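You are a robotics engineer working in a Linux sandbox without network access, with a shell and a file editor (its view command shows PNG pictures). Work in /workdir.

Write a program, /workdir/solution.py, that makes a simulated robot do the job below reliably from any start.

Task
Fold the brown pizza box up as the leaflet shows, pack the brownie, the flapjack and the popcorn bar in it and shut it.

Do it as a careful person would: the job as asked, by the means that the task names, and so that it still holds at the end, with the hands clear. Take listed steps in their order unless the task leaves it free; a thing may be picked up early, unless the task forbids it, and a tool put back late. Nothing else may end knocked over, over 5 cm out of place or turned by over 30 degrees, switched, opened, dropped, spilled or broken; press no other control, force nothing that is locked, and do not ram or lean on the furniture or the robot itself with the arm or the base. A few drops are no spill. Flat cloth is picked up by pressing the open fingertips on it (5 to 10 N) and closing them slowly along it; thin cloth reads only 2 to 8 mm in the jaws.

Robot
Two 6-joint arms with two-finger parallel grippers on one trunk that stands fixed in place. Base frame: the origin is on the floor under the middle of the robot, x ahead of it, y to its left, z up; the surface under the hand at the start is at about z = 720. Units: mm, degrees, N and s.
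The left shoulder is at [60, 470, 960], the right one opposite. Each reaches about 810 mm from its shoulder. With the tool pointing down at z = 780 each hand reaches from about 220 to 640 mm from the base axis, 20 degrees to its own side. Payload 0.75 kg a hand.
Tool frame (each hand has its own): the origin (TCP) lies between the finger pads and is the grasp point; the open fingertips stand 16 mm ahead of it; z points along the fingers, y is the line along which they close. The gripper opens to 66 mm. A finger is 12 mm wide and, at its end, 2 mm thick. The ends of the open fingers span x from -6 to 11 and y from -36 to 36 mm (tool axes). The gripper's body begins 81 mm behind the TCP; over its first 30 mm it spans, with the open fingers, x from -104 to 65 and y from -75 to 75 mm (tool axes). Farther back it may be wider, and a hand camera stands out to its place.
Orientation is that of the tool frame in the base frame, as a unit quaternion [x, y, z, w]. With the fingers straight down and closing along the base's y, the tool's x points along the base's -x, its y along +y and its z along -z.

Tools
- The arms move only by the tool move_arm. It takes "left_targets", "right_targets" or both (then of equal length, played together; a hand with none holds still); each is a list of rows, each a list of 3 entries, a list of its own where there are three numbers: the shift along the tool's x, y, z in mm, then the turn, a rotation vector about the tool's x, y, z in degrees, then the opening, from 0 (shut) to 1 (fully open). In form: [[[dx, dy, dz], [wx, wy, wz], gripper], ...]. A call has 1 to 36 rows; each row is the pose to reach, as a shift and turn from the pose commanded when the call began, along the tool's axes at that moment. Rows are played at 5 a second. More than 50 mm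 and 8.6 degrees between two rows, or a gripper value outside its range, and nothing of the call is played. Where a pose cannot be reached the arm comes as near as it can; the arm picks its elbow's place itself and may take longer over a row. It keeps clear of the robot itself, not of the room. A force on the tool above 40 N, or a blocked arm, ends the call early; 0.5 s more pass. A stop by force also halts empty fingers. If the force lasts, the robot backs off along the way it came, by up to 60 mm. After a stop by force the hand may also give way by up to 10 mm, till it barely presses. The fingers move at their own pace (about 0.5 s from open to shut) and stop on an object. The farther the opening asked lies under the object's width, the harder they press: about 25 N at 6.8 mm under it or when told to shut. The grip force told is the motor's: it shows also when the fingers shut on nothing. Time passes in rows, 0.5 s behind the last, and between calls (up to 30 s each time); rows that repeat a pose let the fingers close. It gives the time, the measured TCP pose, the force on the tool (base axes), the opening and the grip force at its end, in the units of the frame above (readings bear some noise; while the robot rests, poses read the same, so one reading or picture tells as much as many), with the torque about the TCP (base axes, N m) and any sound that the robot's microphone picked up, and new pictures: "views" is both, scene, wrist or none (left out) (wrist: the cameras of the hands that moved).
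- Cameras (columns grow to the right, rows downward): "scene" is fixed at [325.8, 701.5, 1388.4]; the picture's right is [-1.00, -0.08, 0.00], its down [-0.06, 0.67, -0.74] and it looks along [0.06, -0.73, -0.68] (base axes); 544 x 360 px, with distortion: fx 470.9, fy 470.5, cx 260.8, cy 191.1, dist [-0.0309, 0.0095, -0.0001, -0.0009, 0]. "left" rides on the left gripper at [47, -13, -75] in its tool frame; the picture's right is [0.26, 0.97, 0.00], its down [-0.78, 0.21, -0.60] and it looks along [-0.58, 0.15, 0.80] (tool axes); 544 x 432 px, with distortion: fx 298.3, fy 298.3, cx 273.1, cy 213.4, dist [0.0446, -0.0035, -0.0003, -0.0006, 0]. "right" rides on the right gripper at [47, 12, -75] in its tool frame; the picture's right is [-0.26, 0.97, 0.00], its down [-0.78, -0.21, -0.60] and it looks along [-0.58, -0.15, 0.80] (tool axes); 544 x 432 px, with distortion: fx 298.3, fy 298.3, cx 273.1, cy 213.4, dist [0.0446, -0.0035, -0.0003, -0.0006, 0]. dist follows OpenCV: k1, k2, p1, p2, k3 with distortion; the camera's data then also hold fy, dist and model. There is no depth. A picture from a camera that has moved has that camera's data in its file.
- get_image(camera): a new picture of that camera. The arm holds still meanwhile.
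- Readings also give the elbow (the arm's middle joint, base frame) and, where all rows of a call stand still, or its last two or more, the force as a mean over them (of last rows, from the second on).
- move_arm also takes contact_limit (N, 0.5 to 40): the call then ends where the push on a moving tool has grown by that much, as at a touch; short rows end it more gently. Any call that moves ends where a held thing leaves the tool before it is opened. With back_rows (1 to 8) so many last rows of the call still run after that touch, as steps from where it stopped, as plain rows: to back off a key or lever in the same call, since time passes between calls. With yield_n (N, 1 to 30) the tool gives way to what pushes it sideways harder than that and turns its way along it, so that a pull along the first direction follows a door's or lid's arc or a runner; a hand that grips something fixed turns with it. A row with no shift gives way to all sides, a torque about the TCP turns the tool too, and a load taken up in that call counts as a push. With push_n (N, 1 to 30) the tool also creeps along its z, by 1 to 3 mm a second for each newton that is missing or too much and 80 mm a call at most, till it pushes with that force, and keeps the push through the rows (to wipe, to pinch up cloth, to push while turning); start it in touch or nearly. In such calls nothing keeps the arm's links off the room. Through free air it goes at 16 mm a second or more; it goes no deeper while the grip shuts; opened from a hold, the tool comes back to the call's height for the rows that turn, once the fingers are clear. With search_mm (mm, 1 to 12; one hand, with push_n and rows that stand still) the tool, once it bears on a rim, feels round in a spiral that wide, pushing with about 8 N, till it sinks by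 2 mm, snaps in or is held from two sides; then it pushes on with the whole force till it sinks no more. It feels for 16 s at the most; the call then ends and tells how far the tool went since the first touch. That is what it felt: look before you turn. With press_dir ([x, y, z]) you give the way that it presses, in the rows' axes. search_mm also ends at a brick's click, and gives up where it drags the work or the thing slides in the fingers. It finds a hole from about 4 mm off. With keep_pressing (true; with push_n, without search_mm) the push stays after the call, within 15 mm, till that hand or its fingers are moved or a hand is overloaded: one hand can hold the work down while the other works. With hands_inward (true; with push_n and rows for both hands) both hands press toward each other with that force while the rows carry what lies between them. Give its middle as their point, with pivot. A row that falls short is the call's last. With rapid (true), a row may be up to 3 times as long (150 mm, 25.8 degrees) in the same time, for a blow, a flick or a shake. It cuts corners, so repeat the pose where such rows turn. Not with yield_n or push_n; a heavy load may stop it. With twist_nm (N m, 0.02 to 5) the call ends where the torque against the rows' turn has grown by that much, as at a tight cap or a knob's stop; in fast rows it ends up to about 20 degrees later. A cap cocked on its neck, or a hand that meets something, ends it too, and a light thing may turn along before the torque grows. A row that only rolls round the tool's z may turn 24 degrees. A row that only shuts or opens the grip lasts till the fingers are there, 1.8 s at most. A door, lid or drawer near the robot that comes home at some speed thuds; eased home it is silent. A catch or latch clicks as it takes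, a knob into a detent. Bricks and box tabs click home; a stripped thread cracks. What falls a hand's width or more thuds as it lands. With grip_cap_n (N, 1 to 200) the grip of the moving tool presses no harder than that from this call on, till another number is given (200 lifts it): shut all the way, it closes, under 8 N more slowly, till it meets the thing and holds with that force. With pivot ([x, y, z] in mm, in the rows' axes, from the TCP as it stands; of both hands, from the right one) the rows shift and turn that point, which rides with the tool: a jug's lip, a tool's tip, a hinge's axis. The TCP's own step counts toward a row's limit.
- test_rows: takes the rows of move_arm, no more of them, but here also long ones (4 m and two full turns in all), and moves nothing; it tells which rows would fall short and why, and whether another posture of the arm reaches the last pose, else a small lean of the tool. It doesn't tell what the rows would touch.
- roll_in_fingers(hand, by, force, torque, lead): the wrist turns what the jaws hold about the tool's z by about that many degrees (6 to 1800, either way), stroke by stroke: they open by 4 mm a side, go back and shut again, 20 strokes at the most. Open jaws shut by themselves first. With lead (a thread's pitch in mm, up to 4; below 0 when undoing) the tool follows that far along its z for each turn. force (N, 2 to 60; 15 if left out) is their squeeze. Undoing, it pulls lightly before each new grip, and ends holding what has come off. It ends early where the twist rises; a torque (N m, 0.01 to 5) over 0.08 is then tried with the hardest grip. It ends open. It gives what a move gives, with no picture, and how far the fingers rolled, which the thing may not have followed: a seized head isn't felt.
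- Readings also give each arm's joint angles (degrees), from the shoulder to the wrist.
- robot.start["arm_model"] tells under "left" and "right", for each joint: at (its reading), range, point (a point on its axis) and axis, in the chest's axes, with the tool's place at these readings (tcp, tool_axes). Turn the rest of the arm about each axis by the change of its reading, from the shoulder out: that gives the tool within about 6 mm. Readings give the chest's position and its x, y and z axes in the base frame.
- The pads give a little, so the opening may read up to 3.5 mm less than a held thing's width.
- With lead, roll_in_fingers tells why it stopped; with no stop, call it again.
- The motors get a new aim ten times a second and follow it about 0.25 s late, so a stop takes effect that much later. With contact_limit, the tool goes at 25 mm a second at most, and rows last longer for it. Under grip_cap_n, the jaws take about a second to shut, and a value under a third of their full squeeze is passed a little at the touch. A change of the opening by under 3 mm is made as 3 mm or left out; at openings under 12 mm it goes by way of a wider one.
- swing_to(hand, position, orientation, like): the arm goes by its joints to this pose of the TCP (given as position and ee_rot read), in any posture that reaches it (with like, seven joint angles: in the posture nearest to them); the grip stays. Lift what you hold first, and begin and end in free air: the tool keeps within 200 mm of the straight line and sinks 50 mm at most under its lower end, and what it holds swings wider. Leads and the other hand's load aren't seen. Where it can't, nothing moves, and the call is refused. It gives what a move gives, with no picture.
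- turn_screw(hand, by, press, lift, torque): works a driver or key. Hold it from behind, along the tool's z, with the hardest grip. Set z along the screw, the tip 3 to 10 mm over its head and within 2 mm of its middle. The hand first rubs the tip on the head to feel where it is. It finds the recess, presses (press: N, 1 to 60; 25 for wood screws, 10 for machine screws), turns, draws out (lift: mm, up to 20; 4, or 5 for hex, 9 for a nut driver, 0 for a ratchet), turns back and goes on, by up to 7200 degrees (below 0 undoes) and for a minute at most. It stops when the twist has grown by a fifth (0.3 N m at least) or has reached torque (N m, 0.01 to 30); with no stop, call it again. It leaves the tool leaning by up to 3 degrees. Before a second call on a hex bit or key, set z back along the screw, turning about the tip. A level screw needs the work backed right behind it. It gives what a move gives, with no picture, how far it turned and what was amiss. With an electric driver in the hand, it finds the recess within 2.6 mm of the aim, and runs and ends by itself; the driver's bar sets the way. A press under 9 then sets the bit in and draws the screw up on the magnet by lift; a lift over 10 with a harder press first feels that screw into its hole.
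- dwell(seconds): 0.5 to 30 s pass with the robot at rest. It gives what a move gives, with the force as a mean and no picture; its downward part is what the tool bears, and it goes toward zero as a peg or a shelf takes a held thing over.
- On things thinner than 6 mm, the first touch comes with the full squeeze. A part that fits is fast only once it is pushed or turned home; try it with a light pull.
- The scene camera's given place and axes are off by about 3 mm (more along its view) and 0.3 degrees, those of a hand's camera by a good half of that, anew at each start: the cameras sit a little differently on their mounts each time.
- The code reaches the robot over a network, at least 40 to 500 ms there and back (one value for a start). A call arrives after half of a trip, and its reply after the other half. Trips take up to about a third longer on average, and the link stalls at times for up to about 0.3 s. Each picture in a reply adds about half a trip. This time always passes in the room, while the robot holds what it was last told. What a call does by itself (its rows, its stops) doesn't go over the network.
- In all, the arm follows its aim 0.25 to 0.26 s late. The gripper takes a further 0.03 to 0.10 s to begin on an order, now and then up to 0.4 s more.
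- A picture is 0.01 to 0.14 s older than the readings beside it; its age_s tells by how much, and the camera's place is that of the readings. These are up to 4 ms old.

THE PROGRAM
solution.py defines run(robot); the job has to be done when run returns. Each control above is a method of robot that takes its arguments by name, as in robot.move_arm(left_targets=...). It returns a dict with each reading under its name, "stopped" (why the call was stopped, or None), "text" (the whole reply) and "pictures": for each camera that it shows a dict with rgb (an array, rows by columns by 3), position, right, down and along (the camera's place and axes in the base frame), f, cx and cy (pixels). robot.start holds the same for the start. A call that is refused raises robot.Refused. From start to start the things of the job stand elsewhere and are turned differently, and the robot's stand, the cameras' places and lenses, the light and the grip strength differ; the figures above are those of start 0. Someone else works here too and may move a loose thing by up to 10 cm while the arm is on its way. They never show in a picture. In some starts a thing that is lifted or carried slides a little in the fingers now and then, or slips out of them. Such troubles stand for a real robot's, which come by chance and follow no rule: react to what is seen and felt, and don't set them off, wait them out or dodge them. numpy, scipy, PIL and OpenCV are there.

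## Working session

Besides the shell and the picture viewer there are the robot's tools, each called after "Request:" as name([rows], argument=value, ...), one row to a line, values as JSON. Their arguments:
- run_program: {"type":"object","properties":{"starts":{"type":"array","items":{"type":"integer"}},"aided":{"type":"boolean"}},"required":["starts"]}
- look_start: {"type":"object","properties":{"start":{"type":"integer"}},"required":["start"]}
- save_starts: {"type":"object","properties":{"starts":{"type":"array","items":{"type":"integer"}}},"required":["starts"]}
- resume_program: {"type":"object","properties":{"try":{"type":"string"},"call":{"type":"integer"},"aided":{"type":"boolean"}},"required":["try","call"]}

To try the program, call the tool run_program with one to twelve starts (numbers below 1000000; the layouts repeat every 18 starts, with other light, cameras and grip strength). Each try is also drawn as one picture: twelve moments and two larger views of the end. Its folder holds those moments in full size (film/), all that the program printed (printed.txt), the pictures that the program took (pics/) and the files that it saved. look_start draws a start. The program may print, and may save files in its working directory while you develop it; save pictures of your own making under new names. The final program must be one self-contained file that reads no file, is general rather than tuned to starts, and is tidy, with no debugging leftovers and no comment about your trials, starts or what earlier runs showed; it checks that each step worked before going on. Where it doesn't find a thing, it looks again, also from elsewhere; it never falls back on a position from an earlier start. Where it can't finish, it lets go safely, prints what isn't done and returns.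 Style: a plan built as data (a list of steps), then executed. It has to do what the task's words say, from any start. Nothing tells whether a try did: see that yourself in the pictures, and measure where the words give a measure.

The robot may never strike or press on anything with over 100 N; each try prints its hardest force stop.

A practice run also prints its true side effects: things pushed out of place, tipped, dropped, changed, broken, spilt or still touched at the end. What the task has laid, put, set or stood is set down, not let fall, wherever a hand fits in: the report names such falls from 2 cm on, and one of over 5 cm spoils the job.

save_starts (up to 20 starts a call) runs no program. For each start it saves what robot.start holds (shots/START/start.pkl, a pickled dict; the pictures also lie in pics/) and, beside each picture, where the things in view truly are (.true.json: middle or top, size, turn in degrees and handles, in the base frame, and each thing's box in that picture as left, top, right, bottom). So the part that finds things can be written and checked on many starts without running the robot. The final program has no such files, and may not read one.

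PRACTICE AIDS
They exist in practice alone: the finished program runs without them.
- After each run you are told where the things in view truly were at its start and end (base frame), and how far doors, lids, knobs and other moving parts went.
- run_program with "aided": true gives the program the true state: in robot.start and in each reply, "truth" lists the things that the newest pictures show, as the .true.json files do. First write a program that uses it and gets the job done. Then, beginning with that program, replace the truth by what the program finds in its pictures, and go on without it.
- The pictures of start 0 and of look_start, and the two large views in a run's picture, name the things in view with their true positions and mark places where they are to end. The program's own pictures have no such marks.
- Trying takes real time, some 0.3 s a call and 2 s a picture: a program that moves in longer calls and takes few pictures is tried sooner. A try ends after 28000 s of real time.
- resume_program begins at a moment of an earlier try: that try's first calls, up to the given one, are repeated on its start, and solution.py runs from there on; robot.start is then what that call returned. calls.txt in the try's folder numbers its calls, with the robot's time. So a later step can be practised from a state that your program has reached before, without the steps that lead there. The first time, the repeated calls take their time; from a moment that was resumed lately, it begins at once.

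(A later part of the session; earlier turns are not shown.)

```bash
cd /workdir && ls -la . src dev tmp && wc -l src/*.py dev/*.py
```

```text
.:
total 88
drwxr-xr-x  9 agent agent  4096 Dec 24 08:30 .
drwxr-xr-x 22 root  root   4096 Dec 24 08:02 ..
drwxr-xr-x  2 agent agent  4096 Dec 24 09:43 dev
drwxr-xr-x  2 agent agent  4096 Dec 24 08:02 pics
drwxr-xr-x 25 agent agent  4096 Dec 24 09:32 runs
drwxr-xr-x 20 agent agent  4096 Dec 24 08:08 shots
-rw-r--r--  1 agent agent 41525 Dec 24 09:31 solution.py
drwxr-xr-x  2 agent agent  4096 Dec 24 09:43 src
drwxr-xr-x  3 agent agent  4096 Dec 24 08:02 start0
drwxr-xr-x  2 agent agent  4096 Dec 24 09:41 tmp

dev:
total 92
drwxr-xr-x 2 agent agent  4096 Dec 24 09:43 .
drwxr-xr-x 9 agent agent  4096 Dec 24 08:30 ..
-rw-r--r-- 1 agent agent  1249 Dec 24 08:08 e1.py
-rw-r--r-- 1 agent agent  2157 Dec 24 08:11 e2.py
-rw-r--r-- 1 agent agent  1830 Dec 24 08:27 e3.py
-rw-r--r-- 1 agent agent  2263 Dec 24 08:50 e4.py
-rw-r--r-- 1 agent agent  1821 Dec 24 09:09 e5.py
-rw-r--r-- 1 agent agent  1520 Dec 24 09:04 e6.py
-rw-r--r-- 1 agent agent  2209 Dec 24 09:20 e7.py
-rw-r--r-- 1 agent agent  1761 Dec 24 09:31 e8.py
-rw-r--r-- 1 agent agent  3947 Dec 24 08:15 flat0.py
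-rw-r--r-- 1 agent agent  3184 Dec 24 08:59 hook.py
-rw-r--r-- 1 agent agent  1710 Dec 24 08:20 kin0.py
-rw-r--r-- 1 agent agent  1362 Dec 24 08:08 lib0.py
-rw-r--r-- 1 agent agent  4230 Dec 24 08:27 lib1.py
-rw-r--r-- 1 agent agent  2580 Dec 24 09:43 loc.py
-rw-r--r-- 1 agent agent   707 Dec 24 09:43 oracle.py
-rw-r--r-- 1 agent agent 10957 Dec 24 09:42 sim.py
-rw-r--r-- 1 agent agent   196 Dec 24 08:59 tail.py
-rw-r--r-- 1 agent agent  1863 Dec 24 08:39 x0.py

src:
total 76
drwxr-xr-x 2 agent agent  4096 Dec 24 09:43 .
drwxr-xr-x 9 agent agent  4096 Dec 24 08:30 ..
-rw-r--r-- 1 agent agent  3722 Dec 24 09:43 p1_kin.py
-rw-r--r-- 1 agent agent  6647 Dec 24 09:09 p2_box.py
-rw-r--r-- 1 agent agent  6774 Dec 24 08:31 p3_view.py
-rw-r--r-- 1 agent agent 11538 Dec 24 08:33 p4_track.py
-rw-r--r-- 1 agent agent  6878 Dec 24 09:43 p5_rig.py
-rw-r--r-- 1 agent agent  5624 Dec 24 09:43 p6_plan.py
-rw-r--r-- 1 agent agent 11977 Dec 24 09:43 p7_fold.py
-rw-r--r-- 1 agent agent  5707 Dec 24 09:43 p9_job.py

tmp:
total 4744
drwxr-xr-x 2 agent agent    4096 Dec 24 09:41 .
drwxr-xr-x 9 agent agent    4096 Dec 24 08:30 ..
-rw-r--r-- 1 agent agent  768568 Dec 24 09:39 a.png
-rw-r--r-- 1 agent agent 2349128 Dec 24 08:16 avg.npy
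-rw-r--r-- 1 agent agent 1614021 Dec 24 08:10 b.png
-rw-r--r-- 1 agent agent    1759 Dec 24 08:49 base.py
-rw-r--r-- 1 agent agent   47578 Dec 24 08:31 cal.pkl
-rw-r--r-- 1 agent agent    1079 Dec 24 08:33 cal.py
-rw-r--r-- 1 agent agent    2039 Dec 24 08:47 dry.py
-rw-r--r-- 1 agent agent    1599 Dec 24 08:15 f.py
-rw-r--r-- 1 agent agent    1402 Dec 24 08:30 fing.py
-rw-r--r-- 1 agent agent     665 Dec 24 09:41 fr.py
-rw-r--r-- 1 agent agent     557 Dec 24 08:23 j.py
-rw-r--r-- 1 agent agent    1276 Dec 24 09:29 lay.py
-rw-r--r-- 1 agent agent     719 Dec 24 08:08 mont.py
-rw-r--r-- 1 agent agent    7359 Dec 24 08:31 o.txt
-rw-r--r-- 1 agent agent     891 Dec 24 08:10 rect.py
-rw-r--r-- 1 agent agent     479 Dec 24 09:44 t1.py
-rw-r--r-- 1 agent agent     447 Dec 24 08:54 t2.py
-rw-r--r-- 1 agent agent     635 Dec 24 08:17 v.py
   112 src/p1_kin.py
   139 src/p2_box.py
   124 src/p3_view.py
   214 src/p4_track.py
   142 src/p5_rig.py
   112 src/p6_plan.py
   248 src/p7_fold.py
   117 src/p9_job.py
    16 dev/e1.py
    35 dev/e2.py
    25 dev/e3.py
    31 dev/e4.py
    27 dev/e5.py
    22 dev/e6.py
    30 dev/e7.py
    24 dev/e8.py
    61 dev/flat0.py
    43 dev/hook.py
    26 dev/kin0.py
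    25 dev/lib0.py
    60 dev/lib1.py
    36 dev/loc.py
    12 dev/oracle.py
   115 dev/sim.py
     4 dev/tail.py
    29 dev/x0.py
  1829 total
```

```bash
cd /workdir && cat src/p1_kin.py src/p2_box.py src/p3_view.py
```

```text
"""Folds the pizza box, packs the three bars and shuts the lid.

Lengths are in mm, forces in N; angles are in degrees, joint angles in radians.
"""
from collections import namedtuple
from itertools import product

import cv2
import numpy as np
from scipy.linalg import block_diag
from scipy.spatial import ConvexHull, cKDTree
from scipy.spatial.transform import Rotation

TABLE_Z = 720.0
HANDS = ("left", "right")


# ---------------------------------------------------------------- geometry

def vec(*values):
    return np.array(values, float)


def unit(v):
    return v / np.maximum(np.linalg.norm(v, axis=-1, keepdims=True), 1e-9)


def sin(angle):
    return np.sin(np.radians(angle))


def cos(angle):
    return np.cos(np.radians(angle))


def spin(rotvec):
    """Rotation matrix of a rotation vector in radians."""
    return cv2.Rodrigues(np.asarray(rotvec, float))[0]


def turn(axis, angle):
    return spin(np.radians(angle) * np.asarray(axis, float))


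def rotvec(matrix):
    return Rotation.from_matrix(matrix).as_rotvec()


X, Y, Z = np.eye(3)


# -------------------------------------------------------------- kinematics

SHOULDER = {"left": vec(60, 470, 960), "right": vec(60, -470, 960)}
UPPER_ARM, FOREARM, HAND_LENGTH = vec(59.55, 0, 300), 300.0, 199.75
JOINT_SIGNS = {"left": vec(-1, 1, 1, -1, 1, -1), "right": np.ones(6)}
JOINT_LOW = np.radians([-170, -98, 24, -170, 8, -171])
JOINT_HIGH = np.radians([170, 68, 168, 170, 122, 171])
FULL_OPEN = 66.0


def chain(hand, q):
    """Tool position and rotation, and a point and an axis for each joint."""
    waist = spin(Z * q[0])
    fore = waist @ spin(Y * (q[1] + q[2]))
    rolled = fore @ spin(Z * q[3])
    rot = rolled @ spin(Y * q[4]) @ spin(Z * q[5])
    shoulder = SHOULDER[hand]
    elbow = shoulder + waist @ spin(Y * q[1]) @ UPPER_ARM
    wrist = elbow + FOREARM * fore[:, 2]
    points = np.array([shoulder, shoulder, elbow, wrist, wrist, wrist])
    axes = np.array([Z, waist[:, 1], waist[:, 1], fore[:, 2], rolled[:, 1], rot[:, 2]])
    return wrist + HAND_LENGTH * rot[:, 2], rot, points, axes


def forward(hand, q):
    return chain(hand, q)[:2]


def jacobian(hand, q, point=(0, 0, 0)):
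    pos, rot, points, axes = chain(hand, q)
    return np.vstack([np.cross(axes, pos + rot @ point - points).T, axes.T])


def inverse(hand, pos, rot):
    """Joint angles with the elbow up; a pose beyond reach gives a stretched arm."""
    wrist = pos - HAND_LENGTH * rot[:, 2] - SHOULDER[hand]
    upper, crank = np.linalg.norm(UPPER_ARM), np.arctan2(UPPER_ARM[0], UPPER_ARM[2])
    bend = np.arccos(np.clip((wrist @ wrist - upper ** 2 - FOREARM ** 2) / (2 * upper * FOREARM), -1, 1))
    waist = np.arctan2(wrist[1], wrist[0])
    lift = (np.arctan2(np.hypot(*wrist[:2]), wrist[2]) - crank
            - np.arctan2(FOREARM * np.sin(bend), upper + FOREARM * np.cos(bend)))
    m = (spin(Z * waist) @ spin(Y * (lift + bend + crank))).T @ rot
    return vec(waist, lift, bend + crank, np.arctan2(m[1, 2], m[0, 2]),
               np.arccos(np.clip(m[2, 2], -1, 1)), np.arctan2(m[2, 1], -m[2, 0]))


def within_limits(q):
    return bool(np.all(q >= JOINT_LOW) and np.all(q <= JOINT_HIGH))


def read_joints(reply, hand):
    """The joint readings, sharpened with the finer reading of the tool's pose."""
    q = np.radians(np.delete(reply[hand + "_joint angles"], 2)) * JOINT_SIGNS[hand]
    pos, rot = forward(hand, q)
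    read_rot = Rotation.from_quat(reply[hand + "_ee_rot"]).as_matrix()
    noise = np.repeat([0.1, 7e-4], 3)
    error = np.r_[reply[hand + "_position"] - pos, rotvec(read_rot @ rot.T)] / noise
    jac = jacobian(hand, q) / noise[:, None]
    return q + np.linalg.solve(jac.T @ jac + np.eye(6) / 6e-4 ** 2, jac.T @ error)


# ----------------------------------------------------------- the box's shape
# Box frame: origin on the table under the middle of the bottom, u across the
# box, v toward the lid, z up. "near" is the side at +u, "far" the one at -u.

CARD = 3.0
SIDE_U, EAR_V, WALL_V, WALL = 86.5, 88.2, 91.6, 49.2
LID_V, FLAP_V, WING_U = 140.9, 313.8, 82.5


def mirrored(half):
    return half + [(-u, v) for u, v in half[::-1]]


def panel_table():
    """Name, parent and outline of each panel; the outline's last side is its hinge."""
    rows = [
        ("bottom", None, mirrored([(SIDE_U, -WALL_V), (SIDE_U, WALL_V)])),
        ("front", "bottom", mirrored([(SIDE_U, -WALL_V), (SIDE_U, -140.6)])),
        ("top", "front", mirrored([(83.0, -140.6), (83.0, -147.5)])),
        ("inner", "top", mirrored([(82.5, -147.5), (82.5, -192.7)])),
        ("back", "bottom", mirrored([(SIDE_U, WALL_V), (SIDE_U, LID_V)])),
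        ("lid", "back", mirrored([(WING_U, LID_V), (WING_U, FLAP_V)])),
        ("flap", "lid", mirrored([(76.0, FLAP_V), (66.0, 352.5)])),
    ]
    for side, sign in (("near", 1), ("far", -1)):
        for name, parent, outline in (
                (" side", "bottom", [(SIDE_U, -EAR_V), (135.7, -EAR_V), (135.7, EAR_V), (SIDE_U, EAR_V)]),
                (" front ear", side + " side", [(88.8, -EAR_V), (88.8, -147), (123, -147), (134, -127), (134, -EAR_V)]),
                (" back ear", side + " side", [(88.8, EAR_V), (88.8, 143.6), (123, 143.6), (134, 124), (134, EAR_V)]),
                (" wing", "lid", [(WING_U, 145), (100, 157), (112, 172), (121, 191), (121, 296), (WING_U, 310)])):
            rows.append((side + name, parent, [(sign * u, v) for u, v in outline]))
    return rows


class Panel:
    def __init__(self, name, parent, outline):
        self.name, self.parent = name, parent
        self.corners = np.array([(u, v, CARD / 2) for u, v in outline])
        outward = unit(np.cross(np.roll(self.corners, -1, 0) - self.corners, Z))
        self.outward = outward * np.sign(outward[0] @ (self.corners[0] - self.corners.mean(0)))
        self.axis = np.cross(Z, self.outward[-1])


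PANELS = [Panel(*row) for row in panel_table()]
INDEX = {panel.name: i for i, panel in enumerate(PANELS)}
PARENT = np.array([INDEX.get(panel.parent, 0) for panel in PANELS])
CARRIES = np.linalg.matrix_power(np.eye(len(PANELS)) + np.eye(len(PANELS))[PARENT].T, 3) > 0
SLOTS = [((sign * 30, v), (sign * 66, v), out) for sign in (1, -1) for v, out in ((-87.0, Y), (-82.2, -Y))]


class Box:
    """The box's place (x, y, yaw) followed by the angle of each hinge."""
    SIZE = 2 + len(PANELS)

    def __init__(self, state):
        self.state = np.array(state, float)
        self.yaw = self.state[2]
        self.origin, self.axes = vec(*self.state[:2], TABLE_Z), turn(Z, self.yaw)
        rots, shifts = [self.axes], [self.origin]
        for panel, parent, angle in zip(PANELS[1:], PARENT[1:], self.state[3:]):
            rots.append(rots[parent] @ turn(panel.axis, angle))
            shifts.append(shifts[parent] + (rots[parent] - rots[-1]) @ panel.corners[0])
        self.rots, self.shifts = np.array(rots), np.array(shifts)

    def __getitem__(self, name):
        return self.state[2 + INDEX[name]]

    def folded(self, angles):
        state = self.state.copy()
        for name, angle in angles.items():
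            state[2 + INDEX[name]] = angle
        return Box(state)

    def to_base(self, point):
        return self.origin + np.asarray(point, float) @ self.axes.T

    def to_box(self, point):
        return (point - self.origin) @ self.axes

    def on_panel(self, name, u, v, above=0.0):
        """Where the blank's point (u, v) now lies, in the box frame."""
        i = INDEX[name]
        return self.to_box(self.rots[i] @ vec(u, v, CARD / 2 + above) + self.shifts[i])

    def corners(self, name):
        i = INDEX[name]
        return PANELS[i].corners @ self.rots[i].T + self.shifts[i]

    def hides(self, eye, points):
        """Which of the points lie behind a panel, seen from the eye."""
        hidden = np.zeros(len(points), bool)
        distance = np.linalg.norm(points - eye, axis=1)
        for panel, rot, shift in zip(PANELS, self.rots, self.shifts):
            start, ends = (eye - shift) @ rot, (points - shift) @ rot
            share = (CARD / 2 - start[2]) / (ends[:, 2] - start[2] + 1e-9)
            hits = start + share[:, None] * (ends - start)
            inside = (((hits[:, None] - panel.corners) * panel.outward).sum(2) < 1.0).all(1)
            hidden |= inside & (share > 0) & ((1 - share) * distance > 0) & (abs(ends[:, 2] - CARD / 2) > CARD)
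        return hidden


class Strokes:
    """The box's cut edges and creases, divided into short straight strokes."""
    LENGTH, SAMPLES = 17.0, 9

    def __init__(self):
        sides = [(0, vec(*a, CARD / 2), vec(*b, CARD / 2), out, False) for a, b, out in SLOTS]
        for i, panel in enumerate(PANELS):
            children = [child for child in PANELS if child.parent == panel.name]
            for k, (a, b, out) in enumerate(zip(panel.corners, np.roll(panel.corners, -1, 0), panel.outward)):
                if not any(child.outward[-1] @ out < -0.999 for child in children):
                    sides.append((i, a, b, out, k == len(panel.corners) - 1))
        rows = []
        for i, a, b, out, crease in sides:
            count = round(np.linalg.norm(b - a) / self.LENGTH)
            for k in range(count):
                shares = (k + np.linspace(0.08, 0.92, self.SAMPLES)) / count
                rows.append((i, a + shares[:, None] * (b - a), out, crease))
        self.panel, self.points, self.outward, self.crease = map(np.array, zip(*rows))

    def seen_from(self, box, eye):
        """Both rims of each stroke in its panel's frame, and which strokes show as dark lines."""
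        sight = np.einsum("nij,ni->nj", box.rots[self.panel], eye - box.shifts[self.panel]) - self.points.mean(1)
        face = np.sign(sight[:, 2])
        cut_shows = ((sight * self.outward).sum(1) > 0) & ~self.crease
        bend = np.r_[0, box.state[3:]][self.panel]
        inset = np.where(self.crease & (face > 0), np.tan(np.radians(np.clip(bend, 0, 120)) / 2), 0)
        upper = self.points + (CARD / 2 * (face[:, None] * Z - inset[:, None] * self.outward))[:, None]
        lower = upper - (CARD * face * cut_shows)[:, None, None] * Z
        return np.stack([upper, lower], 1), self.crease & (abs(bend) < 25)

    def place(self, box, rims, chosen):
        panel = self.panel[chosen]
        return np.einsum("nij,nabj->nabi", box.rots[panel], rims[chosen]) + box.shifts[panel][:, None, None]


STROKES = Strokes()


# ----------------------------------------------------------------- pictures

TIP = vec(3.5, 0, 16)


def block(xs, ys, zs):
    return np.array([(x, y, z) for x in xs for y in ys for z in zs], float)


def finger_shape(sign, opening):
    sections = (((-1.5, 9), (0, 2), 16), ((-24, 21), (5, 27), -38), ((-30, 21), (5, 27), -72))
    return np.vstack([block(xs, [sign * (opening / 2 + y) for y in ys], [z]) for xs, ys, z in sections])


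def hand_shapes(opening):
    """Convex pieces of a hand in its tool frame, the two fingers first."""
    return [finger_shape(1, opening), finger_shape(-1, opening), block((-40, 24), (-76, 76), (-72, -100)),
            block((-50, 22), (-26, 26), (-100, -215)), block((-112, -45), (-24, 24), (-92, -145)),
            block((20, 66), (-24, 24), (-68, -98))]


class View:
    """One picture with its camera's place, and how strongly lines show in it."""

    def __init__(self, name, reply):
        picture = reply["pictures"][name]
        self.name, self.rgb = name, np.asarray(picture["rgb"], np.uint8)
        self.lens = np.array([[picture["f"], 0, picture["cx"]],
                              [0, picture.get("fy", picture["f"]), picture["cy"]], [0, 0, 1]])
        self.distortion = np.array(picture.get("dist", np.zeros(5)), float)
        self.eye = np.array(picture["position"], float)
        self.axes = spin(rotvec(np.column_stack([picture[key] for key in ("right", "down", "along")])))
        self.joints = {hand: read_joints(reply, hand) for hand in HANDS}
        self.opening = {hand: reply[hand + "_grip_width"] for hand in HANDS}
        pos, rot = forward(name, self.joints[name]) if name in HANDS else (np.zeros(3), np.eye(3))
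        self.mount = (self.eye - pos) @ rot, rot.T @ self.axes
        self.clear = np.ones(self.rgb.shape[:2], np.uint8)
        self.filter()

    def filter(self):
        red, green, blue = np.log(self.rgb.astype(np.float32) + 8).transpose(2, 0, 1)
        light = (red + green + blue) / 3
        slopes = []
        for channel, blur, least in ((light, 1.1, 2e-3), (green - blue, 1.6, 7e-4), (red - green, 1.6, 5e-4)):
            down, across = np.gradient(cv2.GaussianBlur(channel, (0, 0), blur))
            noise = max(1.5 * min(np.median(abs(across)), np.median(abs(down))), least)
            slopes.append((across / noise, down / noise))
        self.slopes = [np.dstack(part).astype(np.float32) for part in zip(*slopes)]
        self.bends = []
        for blur in (1.6, 3.2):
            down, across = np.gradient(cv2.GaussianBlur(light, (0, 0), blur))
            bend = np.dstack([np.gradient(across, axis=1), np.gradient(across, axis=0), np.gradient(down, axis=0)])
            self.bends.append((bend * blur ** 2 / 0.003).astype(np.float32))

    def project(self, points):
        local = (points - self.eye) @ self.axes
        x, y = np.moveaxis(local[..., :2] / np.maximum(local[..., 2:], 1.0), -1, 0)
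        k1, k2, p1, p2 = self.distortion[:4]
        r = np.minimum(x * x + y * y, 2.5)
        gain = 1 + k1 * r + k2 * r * r + np.clip(2 * (p1 * y + p2 * x), -0.01, 0.01)
        return np.stack([x * gain + p2 * r, y * gain + p1 * r], -1) * self.lens.diagonal()[:2] + self.lens[:2, 2]

    def cover(self, shapes):
        """Marks the pixels as unusable that these convex shapes may hide."""
        self.clear[:] = 1
        for shape in shapes:
            depth = (shape - self.eye) @ self.axes[:, 2] - 8
            ahead = depth > 0
            cuts = [a + (b - a) * da / (da - db) for a, da in zip(shape[ahead], depth[ahead])
                    for b, db in zip(shape[~ahead], depth[~ahead])]
            if ahead.any():
                pixels = np.clip(self.project(np.array([*shape[ahead], *cuts])), -2e4, 2e4)
                cv2.fillConvexPoly(self.clear, cv2.convexHull(pixels.astype(np.int32)), 0)
        self.clear = cv2.erode(self.clear, np.ones((11, 11), np.uint8), borderValue=0)

    @staticmethod
    def sample(image, pixels):
        flat = pixels.reshape(-1, 2).astype(np.float32)
        grid = np.resize(flat, (len(flat) // 512 + 1, 512, 2))
        values = cv2.remap(image, grid, None, cv2.INTER_LINEAR).reshape(-1, *image.shape[2:])
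        return values[:len(flat)].reshape(pixels.shape[:-1] + image.shape[2:])

    def strength(self, pixels, dark):
        """How far strokes (..., rim, sample, 2) stand out of the noise; nan where they are covered."""
        along = pixels[..., 0, -1, :] - pixels[..., 0, 0, :]
        ny, nx = np.moveaxis(unit(along) * (1, -1), -1, 0)
        across, down = (self.sample(slope, pixels).mean(-2) for slope in self.slopes)
        step = np.linalg.norm(across * nx[..., None, None] + down * ny[..., None, None], axis=-1)
        fine, coarse = (self.sample(bend, pixels[..., 0, :, :]).mean(-2) for bend in self.bends)
        share = np.clip(np.linalg.norm(along, axis=-1) / 12 - 0.7, 0, 1)[..., None]
        valley = ((fine + share * (coarse - fine)) * np.stack([nx * nx, 2 * nx * ny, ny * ny], -1)).sum(-1)
        usable = self.sample(self.clear, pixels[..., 0, ::4, :]).all(-1)
        return np.where(usable, np.where(dark, np.maximum(valley, 0), np.sqrt(step).mean(-1) ** 2), np.nan)

    def offsets(self, pixels, dark, reach):
        """For each stroke its normal, the way along that to the line in the picture, and a weight."""
        normal = stroke_normals(pixels)
        ways = np.linspace(-1, 1, 41) * np.maximum(2.5 * reach, 4)[:, None]
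        shifted = pixels[:, None] + (ways[..., None] * normal[:, None])[:, :, None, None]
        level = self.strength(shifted, dark[:, None])
        before, here, after = level[:, :-2], level[:, 1:-1], level[:, 2:]
        merit = np.where((here >= before) & (here > after), conviction(here) * here ** 0.25, 0)
        best = (merit * np.exp(-0.5 * (ways[:, 1:-1] / np.maximum(1.3 * reach, 2)[:, None]) ** 2)).argmax(1)
        rows = np.arange(len(best))
        a, b, c = before[rows, best], here[rows, best], after[rows, best]
        way = ways[rows, best + 1] + (ways[:, 1] - ways[:, 0]) * 0.5 * (a - c) / (a - 2 * b + c - 1e-9)
        found = merit[rows, best] > 0
        return normal, np.where(found, way, 0), np.where(found, conviction(b), 0)

    def peaks(self, pixels, dark):
        """From 0 to 1: how surely a line lies right on each stroke."""
        ways = vec(-5, -3.5, 3.5, 5, -1, 0, 1)[:, None] * stroke_normals(pixels)[:, None]
        level = np.nan_to_num(self.strength(pixels[:, None] + ways[:, :, None, None], dark[:, None]))
        return conviction(np.maximum(level[:, 4:].max(1) - 0.5 * level[:, :4].mean(1), 0))


def stroke_normals(pixels):
    return unit(pixels[:, 0, -1] - pixels[:, 0, 0])[:, ::-1] * (-1, 1)


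def conviction(strength):
    return strength ** 3 / (strength ** 3 + 2.5 ** 3)
```

```bash
cd /workdir && cat src/p4_track.py src/p5_rig.py
```

```text
# ------------------------------------------- tracking the box and the arms

def fingertip_strokes(opening):
    """The outline of both fingertips as the hand's own camera sees it."""
    upper, lower = vec(8.0, opening / 2 + 0.2, 16.9), vec(-1.6, opening / 2 + 0.2, 16.3)
    lines = [(upper, lower - upper)]
    for k in range(3):
        for start, way in ((lower, vec(-0.37, 0.105, -1) * 9), (upper + 2.6 * Y, vec(0.2, 0.44, -1) * 9)):
            lines.append((start + k * way, way))
    points = np.array([start + np.linspace(0.15, 0.85, 9)[:, None] * way for start, way in lines])
    return np.stack([np.vstack([points, points * (1, -1, 1)])] * 2, 1)


def pixel_rates(view, points, normals):
    """Pixels along each normal for each mm that its point moves."""
    return np.stack([((view.project(points + d) - view.project(points)) * normals).sum(1) for d in np.eye(3)], 1)


def measure_mount(view):
    """The hand camera's place in the tool frame, corrected by where the fingertips show."""
    given, view.axes = view.mount
    points, shift = fingertip_strokes(view.opening[view.name]), np.zeros(3)
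    slopes, view.slopes = view.slopes, [slope / 6 for slope in view.slopes]
    for reach in (9, 7, 5, 3, 2, 1.5):
        view.eye = given + shift
        normals, ways, weights = view.offsets(view.project(points), np.zeros(len(points), bool),
                                              np.full(len(points), reach))
        rates, step = -pixel_rates(view, points.mean((1, 2)), normals), np.zeros(3)
        for _ in range(4):
            trust = weights / (1 + ((ways - rates @ step) / (0.5 * reach)) ** 2)
            step = np.linalg.solve((rates.T * trust) @ rates + np.eye(3) / 9, rates.T @ (trust * ways) - shift / 9)
        shift += step
    view.slopes = slopes
    return given + shift, view.axes


def arm_shapes(hand, q, opening):
    """Convex pieces of a whole arm in the base frame, the two fingers first."""
    pos, rot, points, axes = chain(hand, q)
    shapes = [pos + shape @ rot.T for shape in hand_shapes(opening)]
    for a, b in ((points[1], points[2]), (points[2], points[3])):
        along = unit(b - a)
        frame = np.array([along, axes[1], np.cross(along, axes[1])])
        shapes.append(a + block((-35, np.linalg.norm(b - a) + 20), (-45, 45), (-35, 35)) @ frame)
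    return shapes


def joint_error_spread(hand):
    """The readings of the joints are off by some degrees, yet the fingertips by a few mm only."""
    q = inverse(hand, vec(380, 0.3 * SHOULDER[hand][1], 800), np.diag([-1.0, 1, -1]))
    rates = np.radians(jacobian(hand, q)[:3]) / 7.0
    return np.linalg.inv(np.diag(vec(1.2, 1.2, 2, 3, 3, 4) ** -2) + rates.T @ rates)


class Tracker:
    """Estimates the box's state together with the errors of the arms' and cameras' readings."""
    BOX = slice(0, Box.SIZE)
    PART = {name: slice(Box.SIZE + 6 * k, Box.SIZE + 6 * k + 6) for k, name in enumerate((*HANDS, "scene"))}
    PLAY = vec(1.0, 1.0, 1.0, 0.3, 0.3, 0.3)

    def __init__(self, mounts):
        self.mounts = mounts
        self.spread = block_diag(np.eye(Box.SIZE) * 0.01, *map(joint_error_spread, HANDS),
                                 np.diag(vec(3, 3, 4, 0.3, 0.3, 0.3) ** 2))
        self.state = np.zeros(len(self.spread))
        self.play = {hand: np.zeros(6) for hand in HANDS}
        self.screens = []

    @property
    def box(self):
        return Box(self.state[self.BOX])

    def expect(self, box, doubt):
        """Takes the box to be about in this state; a doubt of zero keeps what is known."""
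        self.state[self.BOX] = box.state
        for i in np.flatnonzero(doubt):
            self.spread[i, i] += doubt[i] ** 2

    def true_joints(self, hand, q, state=None):
        return q + np.radians((self.state if state is None else state)[self.PART[hand]])

    def aim(self, view, state=None, play=None):
        """Puts the view's camera in its true place; gives a point and its twist per unit of each error."""
        state = self.state if state is None else state
        per_degree = np.diag([1, 1, 1, *[np.radians(1)] * 3])
        if view.name in HANDS:
            play = self.play[view.name] if play is None else play
            q = self.true_joints(view.name, view.joints[view.name], state)
            pos, rot = forward(view.name, q)
            pos, rot = pos + play[:3], spin(np.radians(play[3:])) @ rot
            view.eye, view.axes = pos + rot @ self.mounts[view.name][0], rot @ self.mounts[view.name][1]
            return pos, np.hstack([np.radians(jacobian(view.name, q)), per_degree])
        error = state[self.PART["scene"]]
        view.eye, view.axes = view.mount[0] + error[:3], spin(np.radians(error[3:])) @ view.mount[1]
        return view.eye, np.hstack([per_degree, np.zeros((6, 6))])

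    def prepare(self, view):
        self.aim(view, play=np.zeros(6))
        shapes = list(self.screens)
        for hand in HANDS:
            pieces = arm_shapes(hand, self.true_joints(hand, view.joints[hand]), view.opening[hand])
            shapes += pieces[:2] if hand == view.name else pieces
        view.cover(shapes)
        return view

    @staticmethod
    def strokes_in(view, box, panels=None):
        """The strokes that the view shows: their numbers, middles and pixels, and which are dark lines."""
        rims, dark = STROKES.seen_from(box, view.eye)
        chosen = np.arange(len(dark)) if panels is None else np.flatnonzero(panels[STROKES.panel])
        points = STROKES.place(box, rims, chosen)
        pixels, middles = view.project(points), points[:, 0].mean(1)
        shown = view.sample(view.clear, pixels[:, 0, ::4]).all(1) & ((middles - view.eye) @ view.axes[:, 2] > 30)
        shown &= np.linalg.norm(pixels[:, 0, -1] - pixels[:, 0, 0], axis=1) > 2.5
        shown[shown] = ~box.hides(view.eye, middles[shown])
        return chosen[shown], middles[shown], pixels[shown], dark[chosen[shown]]

    @staticmethod
    def box_rates(box, chosen, middles, rates):
        """Pixels that each stroke moves for each unit of the box's state."""
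        columns = [rates[:, 0], rates[:, 1], np.cross(middles - box.origin, rates)[:, 2] * np.radians(1)]
        for i, panel in enumerate(PANELS[1:], 1):
            moment = np.cross(middles - box.corners(panel.name)[0], rates) @ box.rots[i] @ panel.axis
            columns.append(moment * np.radians(1) * CARRIES[i, STROKES.panel[chosen]])
        return np.stack(columns, 1)

    def refine(self, views, rounds=9, unknown_place=False):
        """Draws the model onto the pictures' lines, searching ever nearer as the doubt shrinks."""
        known = len(self.state)
        prior = np.r_[self.state, np.zeros(6 * len(views))]
        window = np.diag(np.r_[np.zeros(known), np.tile(self.PLAY ** 2, len(views))])
        window[:known, :known] = self.spread
        firmness = np.linalg.inv(window + np.diag(np.arange(len(prior)) < 3) * 1e4 * unknown_place)
        state = prior.copy()
        for _ in range(rounds):
            box, parts = Box(state[self.BOX]), []
            for k, view in enumerate(views):
                own = np.arange(known + 6 * k, known + 6 * k + 6)
                centre, twists = self.aim(view, state, state[own])
                chosen, middles, pixels, dark = self.strokes_in(view, box)
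                if len(chosen) == 0:
                    continue
                rates = pixel_rates(view, middles, stroke_normals(pixels))
                jac = np.zeros((len(chosen), len(state)))
                jac[:, self.BOX] = self.box_rates(box, chosen, middles, rates)
                jac[:, np.r_[self.PART[view.name], own]] = -np.hstack([rates, np.cross(middles - centre, rates)]) @ twists
                noise = np.hypot(0.7, 0.5 * np.linalg.norm(rates, axis=1))
                reach = np.minimum(np.sqrt(((jac @ window) * jac).sum(1) + noise ** 2), 14)
                parts.append((jac, noise, reach, *view.offsets(pixels, dark, reach)[1:]))
            if not parts:
                return
            jac, noise, reach, ways, weights = map(np.concatenate, zip(*parts))
            step = np.zeros(len(state))
            for narrow in (1.5, 1.0, 0.7, 0.5, 0.4):
                width = np.maximum(narrow * reach, 1.7 * noise)
                trust = 0.4 * weights / noise ** 2 / (1 + ((ways - jac @ step) / width) ** 2) ** 2
                spread = np.linalg.inv(firmness + (jac.T * (trust * 1.7 * noise / width)) @ jac)
                step = spread @ (jac.T @ (trust * 1.7 * noise / width * ways) + firmness @ (prior - state))
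            state += step
            window = 0.4 * window + 0.6 * spread
        self.state, self.spread = state[:known], spread[:known, :known]
        for view, play in zip(views, state[known:].reshape(-1, 6)):
            self.play[view.name] = play
            self.aim(view)

    def support(self, views, box, panels=None):
        """The conviction of each of the box's strokes that the views should show."""
        found = [np.zeros(0)]
        for view in views:
            chosen, _, pixels, dark = self.strokes_in(view, box, panels)
            if len(chosen):
                found.append(view.peaks(pixels, dark))
        return np.concatenate(found)


def blank_candidates(view, count=3):
    """Likely places (x, y, yaw) of the flat blank, from its creases and edges in a plan of the table."""
    scale, half = 2.5, 200
    centre = view.eye + view.axes[:, 2] * (TABLE_Z + CARD - view.eye[2]) / view.axes[2, 2]
    grid = np.dstack([*np.meshgrid(*[np.arange(-half, half) * scale] * 2), np.zeros((2 * half, 2 * half))])
    light = cv2.GaussianBlur(np.log(view.rgb.astype(np.float32).mean(2) + 8), (0, 0), 1.0)
    light[view.clear == 0] = np.nan
    corner = vec(-145, -205)
    patterns = np.zeros((2, 2, 230, 116), np.float32)
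    for points, outward, crease in zip(STROKES.points, STROKES.outward, STROKES.crease):
        slit = abs(abs(points[0, 0]) - SIDE_U) < 3
        if abs(outward).max() > 0.99:
            ends = np.round((points[[0, -1], :2] - corner) / scale).astype(int)
            cv2.line(patterns[int(abs(outward[1]) > 0.5), int(crease or slit)], *ends.tolist(), 1)
    found = []
    for yaw in range(0, 180, 3):
        plan = view.sample(np.pad(light, ((0, 1), (0, 1))), view.project(centre + grid @ turn(Z, yaw).T))
        plan[plan < 1] = np.nan
        scores = [0, 0]
        for axis in (0, 1):
            smooth = cv2.GaussianBlur(plan, (0, 0), sigmaX=(0.8, 2.5)[axis], sigmaY=(2.5, 0.8)[axis])
            slope = np.gradient(smooth, axis=1 - axis)
            lines = (0.5 * np.minimum(abs(slope) / 0.015, 1), np.clip(np.gradient(slope, axis=1 - axis) / 0.01, 0, 1))
            for line, pattern in zip(lines, patterns[axis]):
                line = np.nan_to_num(line - np.nanmean(line)).astype(np.float32)
                pattern = cv2.GaussianBlur(pattern, (0, 0), 1.2) - cv2.GaussianBlur(pattern, (0, 0), 5)
                for flip in (0, 1):
                    scores[flip] += cv2.matchTemplate(np.rot90(line, 2 * flip).copy(), pattern, cv2.TM_CCORR)
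        for flip, score in enumerate(scores):
            _, best, _, at = cv2.minMaxLoc(score)
            place = centre + turn(Z, yaw + 180 * flip)[:, :2] @ ((np.array(at) - half + flip) * scale - corner)
            found.append((best, vec(*place[:2], yaw + 180 * flip)))
    picked = []
    for _, place in sorted(found, key=lambda item: -item[0]):
        if all(np.linalg.norm((place - other) * (1, 1, 3)) > 25 for other in picked):
            picked.append(place)
    return picked[:count]


# ---------------------------------------------------------- moving the arms

JOINT_FRICTION = np.radians([0.22, 0.65, 0.45, 0.15, 0.15, 0.35])
JOINT_STIFFNESS = vec(85, 360, 290, 85, 50, 10.4) * 1000
FRICTION_TORQUE = vec(0.6, 2.0, 2.8, 0, 0, 0) * 1000
MOST_ROWS, MOST_READ_FORCE = 36, 30.0


class Trouble(Exception):
    """A move or a step did not go as planned."""


class Pose:
    """A true pose of a tool, the opening of its jaws and the force that it is to exert."""

    def __init__(self, pos, rot, opening, push=(0, 0, 0)):
        self.pos, self.rot, self.opening, self.push = pos, rot, opening, np.asarray(push, float)

    @staticmethod
    def at(box, tip, rot, opening, push=(0, 0, 0)):
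        """The pose with the point between the fingertips at `tip`; all is given in the box frame."""
        return Pose(box.to_base(tip - rot @ TIP), box.axes @ rot, opening, box.axes @ push)

    def but(self, shift=(0, 0, 0), opening=None, push=None):
        return Pose(self.pos + shift, self.rot, self.opening if opening is None else opening,
                    self.push if push is None else push)

    def toward(self, other, share):
        return Pose(self.pos + share * (other.pos - self.pos), self.rot @ spin(share * rotvec(self.rot.T @ other.rot)),
                    other.opening, self.push + share * (other.push - self.push))

    def rows_to(self, other, pace):
        angle = np.degrees(np.linalg.norm(rotvec(self.rot.T @ other.rot)))
        return int(max(np.linalg.norm(other.pos - self.pos) / pace, angle / min(2 + pace / 4, 6.5),
                       np.linalg.norm(other.push - self.push) / 5)) + 1


class Arm:
    """Turns true poses into commands, allowing for reading errors, friction and the joints' softness."""

    def __init__(self, hand, tracker, reply):
        self.hand, self.tracker, self.most_force = hand, tracker, MOST_READ_FORCE
        self.droop = np.radians([0, 1.0, 0, 0, 0.2, 0])
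        self.restart(reply, FULL_OPEN)

    def measured(self, reply):
        true = self.tracker.true_joints(self.hand, read_joints(reply, self.hand))
        return Pose(*forward(self.hand, true), reply[self.hand + "_grip_width"])

    def restart(self, reply, opening):
        self.joints, self.sense = read_joints(reply, self.hand), np.zeros(6)
        self.command = forward(self.hand, self.joints)
        self.pose = self.measured(reply).but(opening=opening)

    def stopped(self, reply):
        self.most_force = max(self.most_force - 1.5, 24)
        self.restart(reply, self.pose.opening)

    def readings_for(self, pose):
        return inverse(self.hand, pose.pos, pose.rot) - self.tracker.true_joints(self.hand, 0)

    def reaches(self, pose):
        return within_limits(self.readings_for(pose))

    def leeway(self, pose):
        """Degrees to the nearest limit of a joint."""
        q = self.readings_for(pose)
        return np.degrees(min((q - JOINT_LOW).min(), (JOINT_HIGH - q).min()))

    def swing(self, start, goal):
        """The way to the goal along which all joints turn evenly."""
        a, b = (inverse(self.hand, pose.pos, pose.rot) for pose in (start, goal))
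        shares = np.linspace(0, 1, int(np.degrees(abs(b - a).max()) / 12) + 2)[1:]
        return [Pose(*forward(self.hand, a + share * (b - a)), goal.opening) for share in shares]

    def rows(self, poses):
        start, axes = self.command
        rows = []
        for self.pose in poses:
            joints = self.readings_for(self.pose)
            self.sense = np.clip(self.sense + (joints - self.joints) / np.radians(0.15), -1, 1)
            self.joints = joints
            levers, push = jacobian(self.hand, joints, TIP)[:3].T, self.pose.push
            drag = np.linalg.pinv(levers) @ (self.sense * FRICTION_TORQUE)
            while np.linalg.norm(push + drag) > self.most_force and np.linalg.norm(push) > 10:
                push = 0.95 * push
            give = levers @ push / JOINT_STIFFNESS
            pos, rot = self.command = forward(self.hand, joints - self.droop + self.sense * JOINT_FRICTION + give)
            rows.append([((pos - start) @ axes).tolist(), np.degrees(rotvec(axes.T @ rot)).tolist(),
                         float(np.clip(self.pose.opening / FULL_OPEN, 0, 1))])
        return rows

    def learn(self, reply):
        """Called at rest in free air: what the joints still lack is asked for from now on."""
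        self.droop += 0.8 * (read_joints(reply, self.hand) - self.joints)


class Rig:
    """Both arms and the cameras."""

    def __init__(self, robot):
        self.robot, self.reply = robot, robot.start
        self.tracker = Tracker({hand: measure_mount(View(hand, robot.start)) for hand in HANDS})
        self.arms = {hand: Arm(hand, self.tracker, robot.start) for hand in HANDS}

    def measured(self, hand):
        return self.arms[hand].measured(self.reply)

    def move(self, paths, pace=30.0, hold=0, free=False, **options):
        """Plays a list of poses for each hand; the k-th poses of both are reached together."""
        poses = {hand: [self.arms[hand].pose] for hand in paths}
        for k in range(max(map(len, paths.values()))):
            legs = {hand: (poses[hand][-1], path[min(k, len(path) - 1)]) for hand, path in paths.items()}
            count = max(a.rows_to(b, pace) for a, b in legs.values())
            for hand, (a, b) in legs.items():
                poses[hand] += [a.toward(b, (i + 1) / count) for i in range(count)]
        poses = {hand: path[1:] + path[-1:] * hold for hand, path in poses.items()}
        for hand, path in poses.items():
            if not all(map(self.arms[hand].reaches, path)):
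                raise Trouble(f"the {hand} arm does not reach")
        total = max(map(len, poses.values()))
        for first in range(0, total, MOST_ROWS):
            targets = {hand + "_targets": self.arms[hand].rows(path[first:first + MOST_ROWS])
                       for hand, path in poses.items()}
            quiet = {"views": "none"} if first + MOST_ROWS < total else {}
            self.reply = self.robot.move_arm(**targets, **{**options, **quiet})
            if self.reply["stopped"] or "short" in self.reply["text"]:
                for hand in paths:
                    self.arms[hand].stopped(self.reply)
                raise Trouble(f"a move was cut short ({self.reply['stopped']})")
        if free:
            for hand in paths:
                if not self.arms[hand].pose.push.any():
                    self.arms[hand].learn(self.reply)

    def views(self, *cameras):
        """These cameras' pictures, from the last reply if it has them."""
        replies = [self.reply if name in self.reply.get("pictures", {}) else self.robot.get_image(camera=name)
                   for name in cameras]
        return [self.tracker.prepare(View(name, {**self.reply, **reply})) for name, reply in zip(cameras, replies)]
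```

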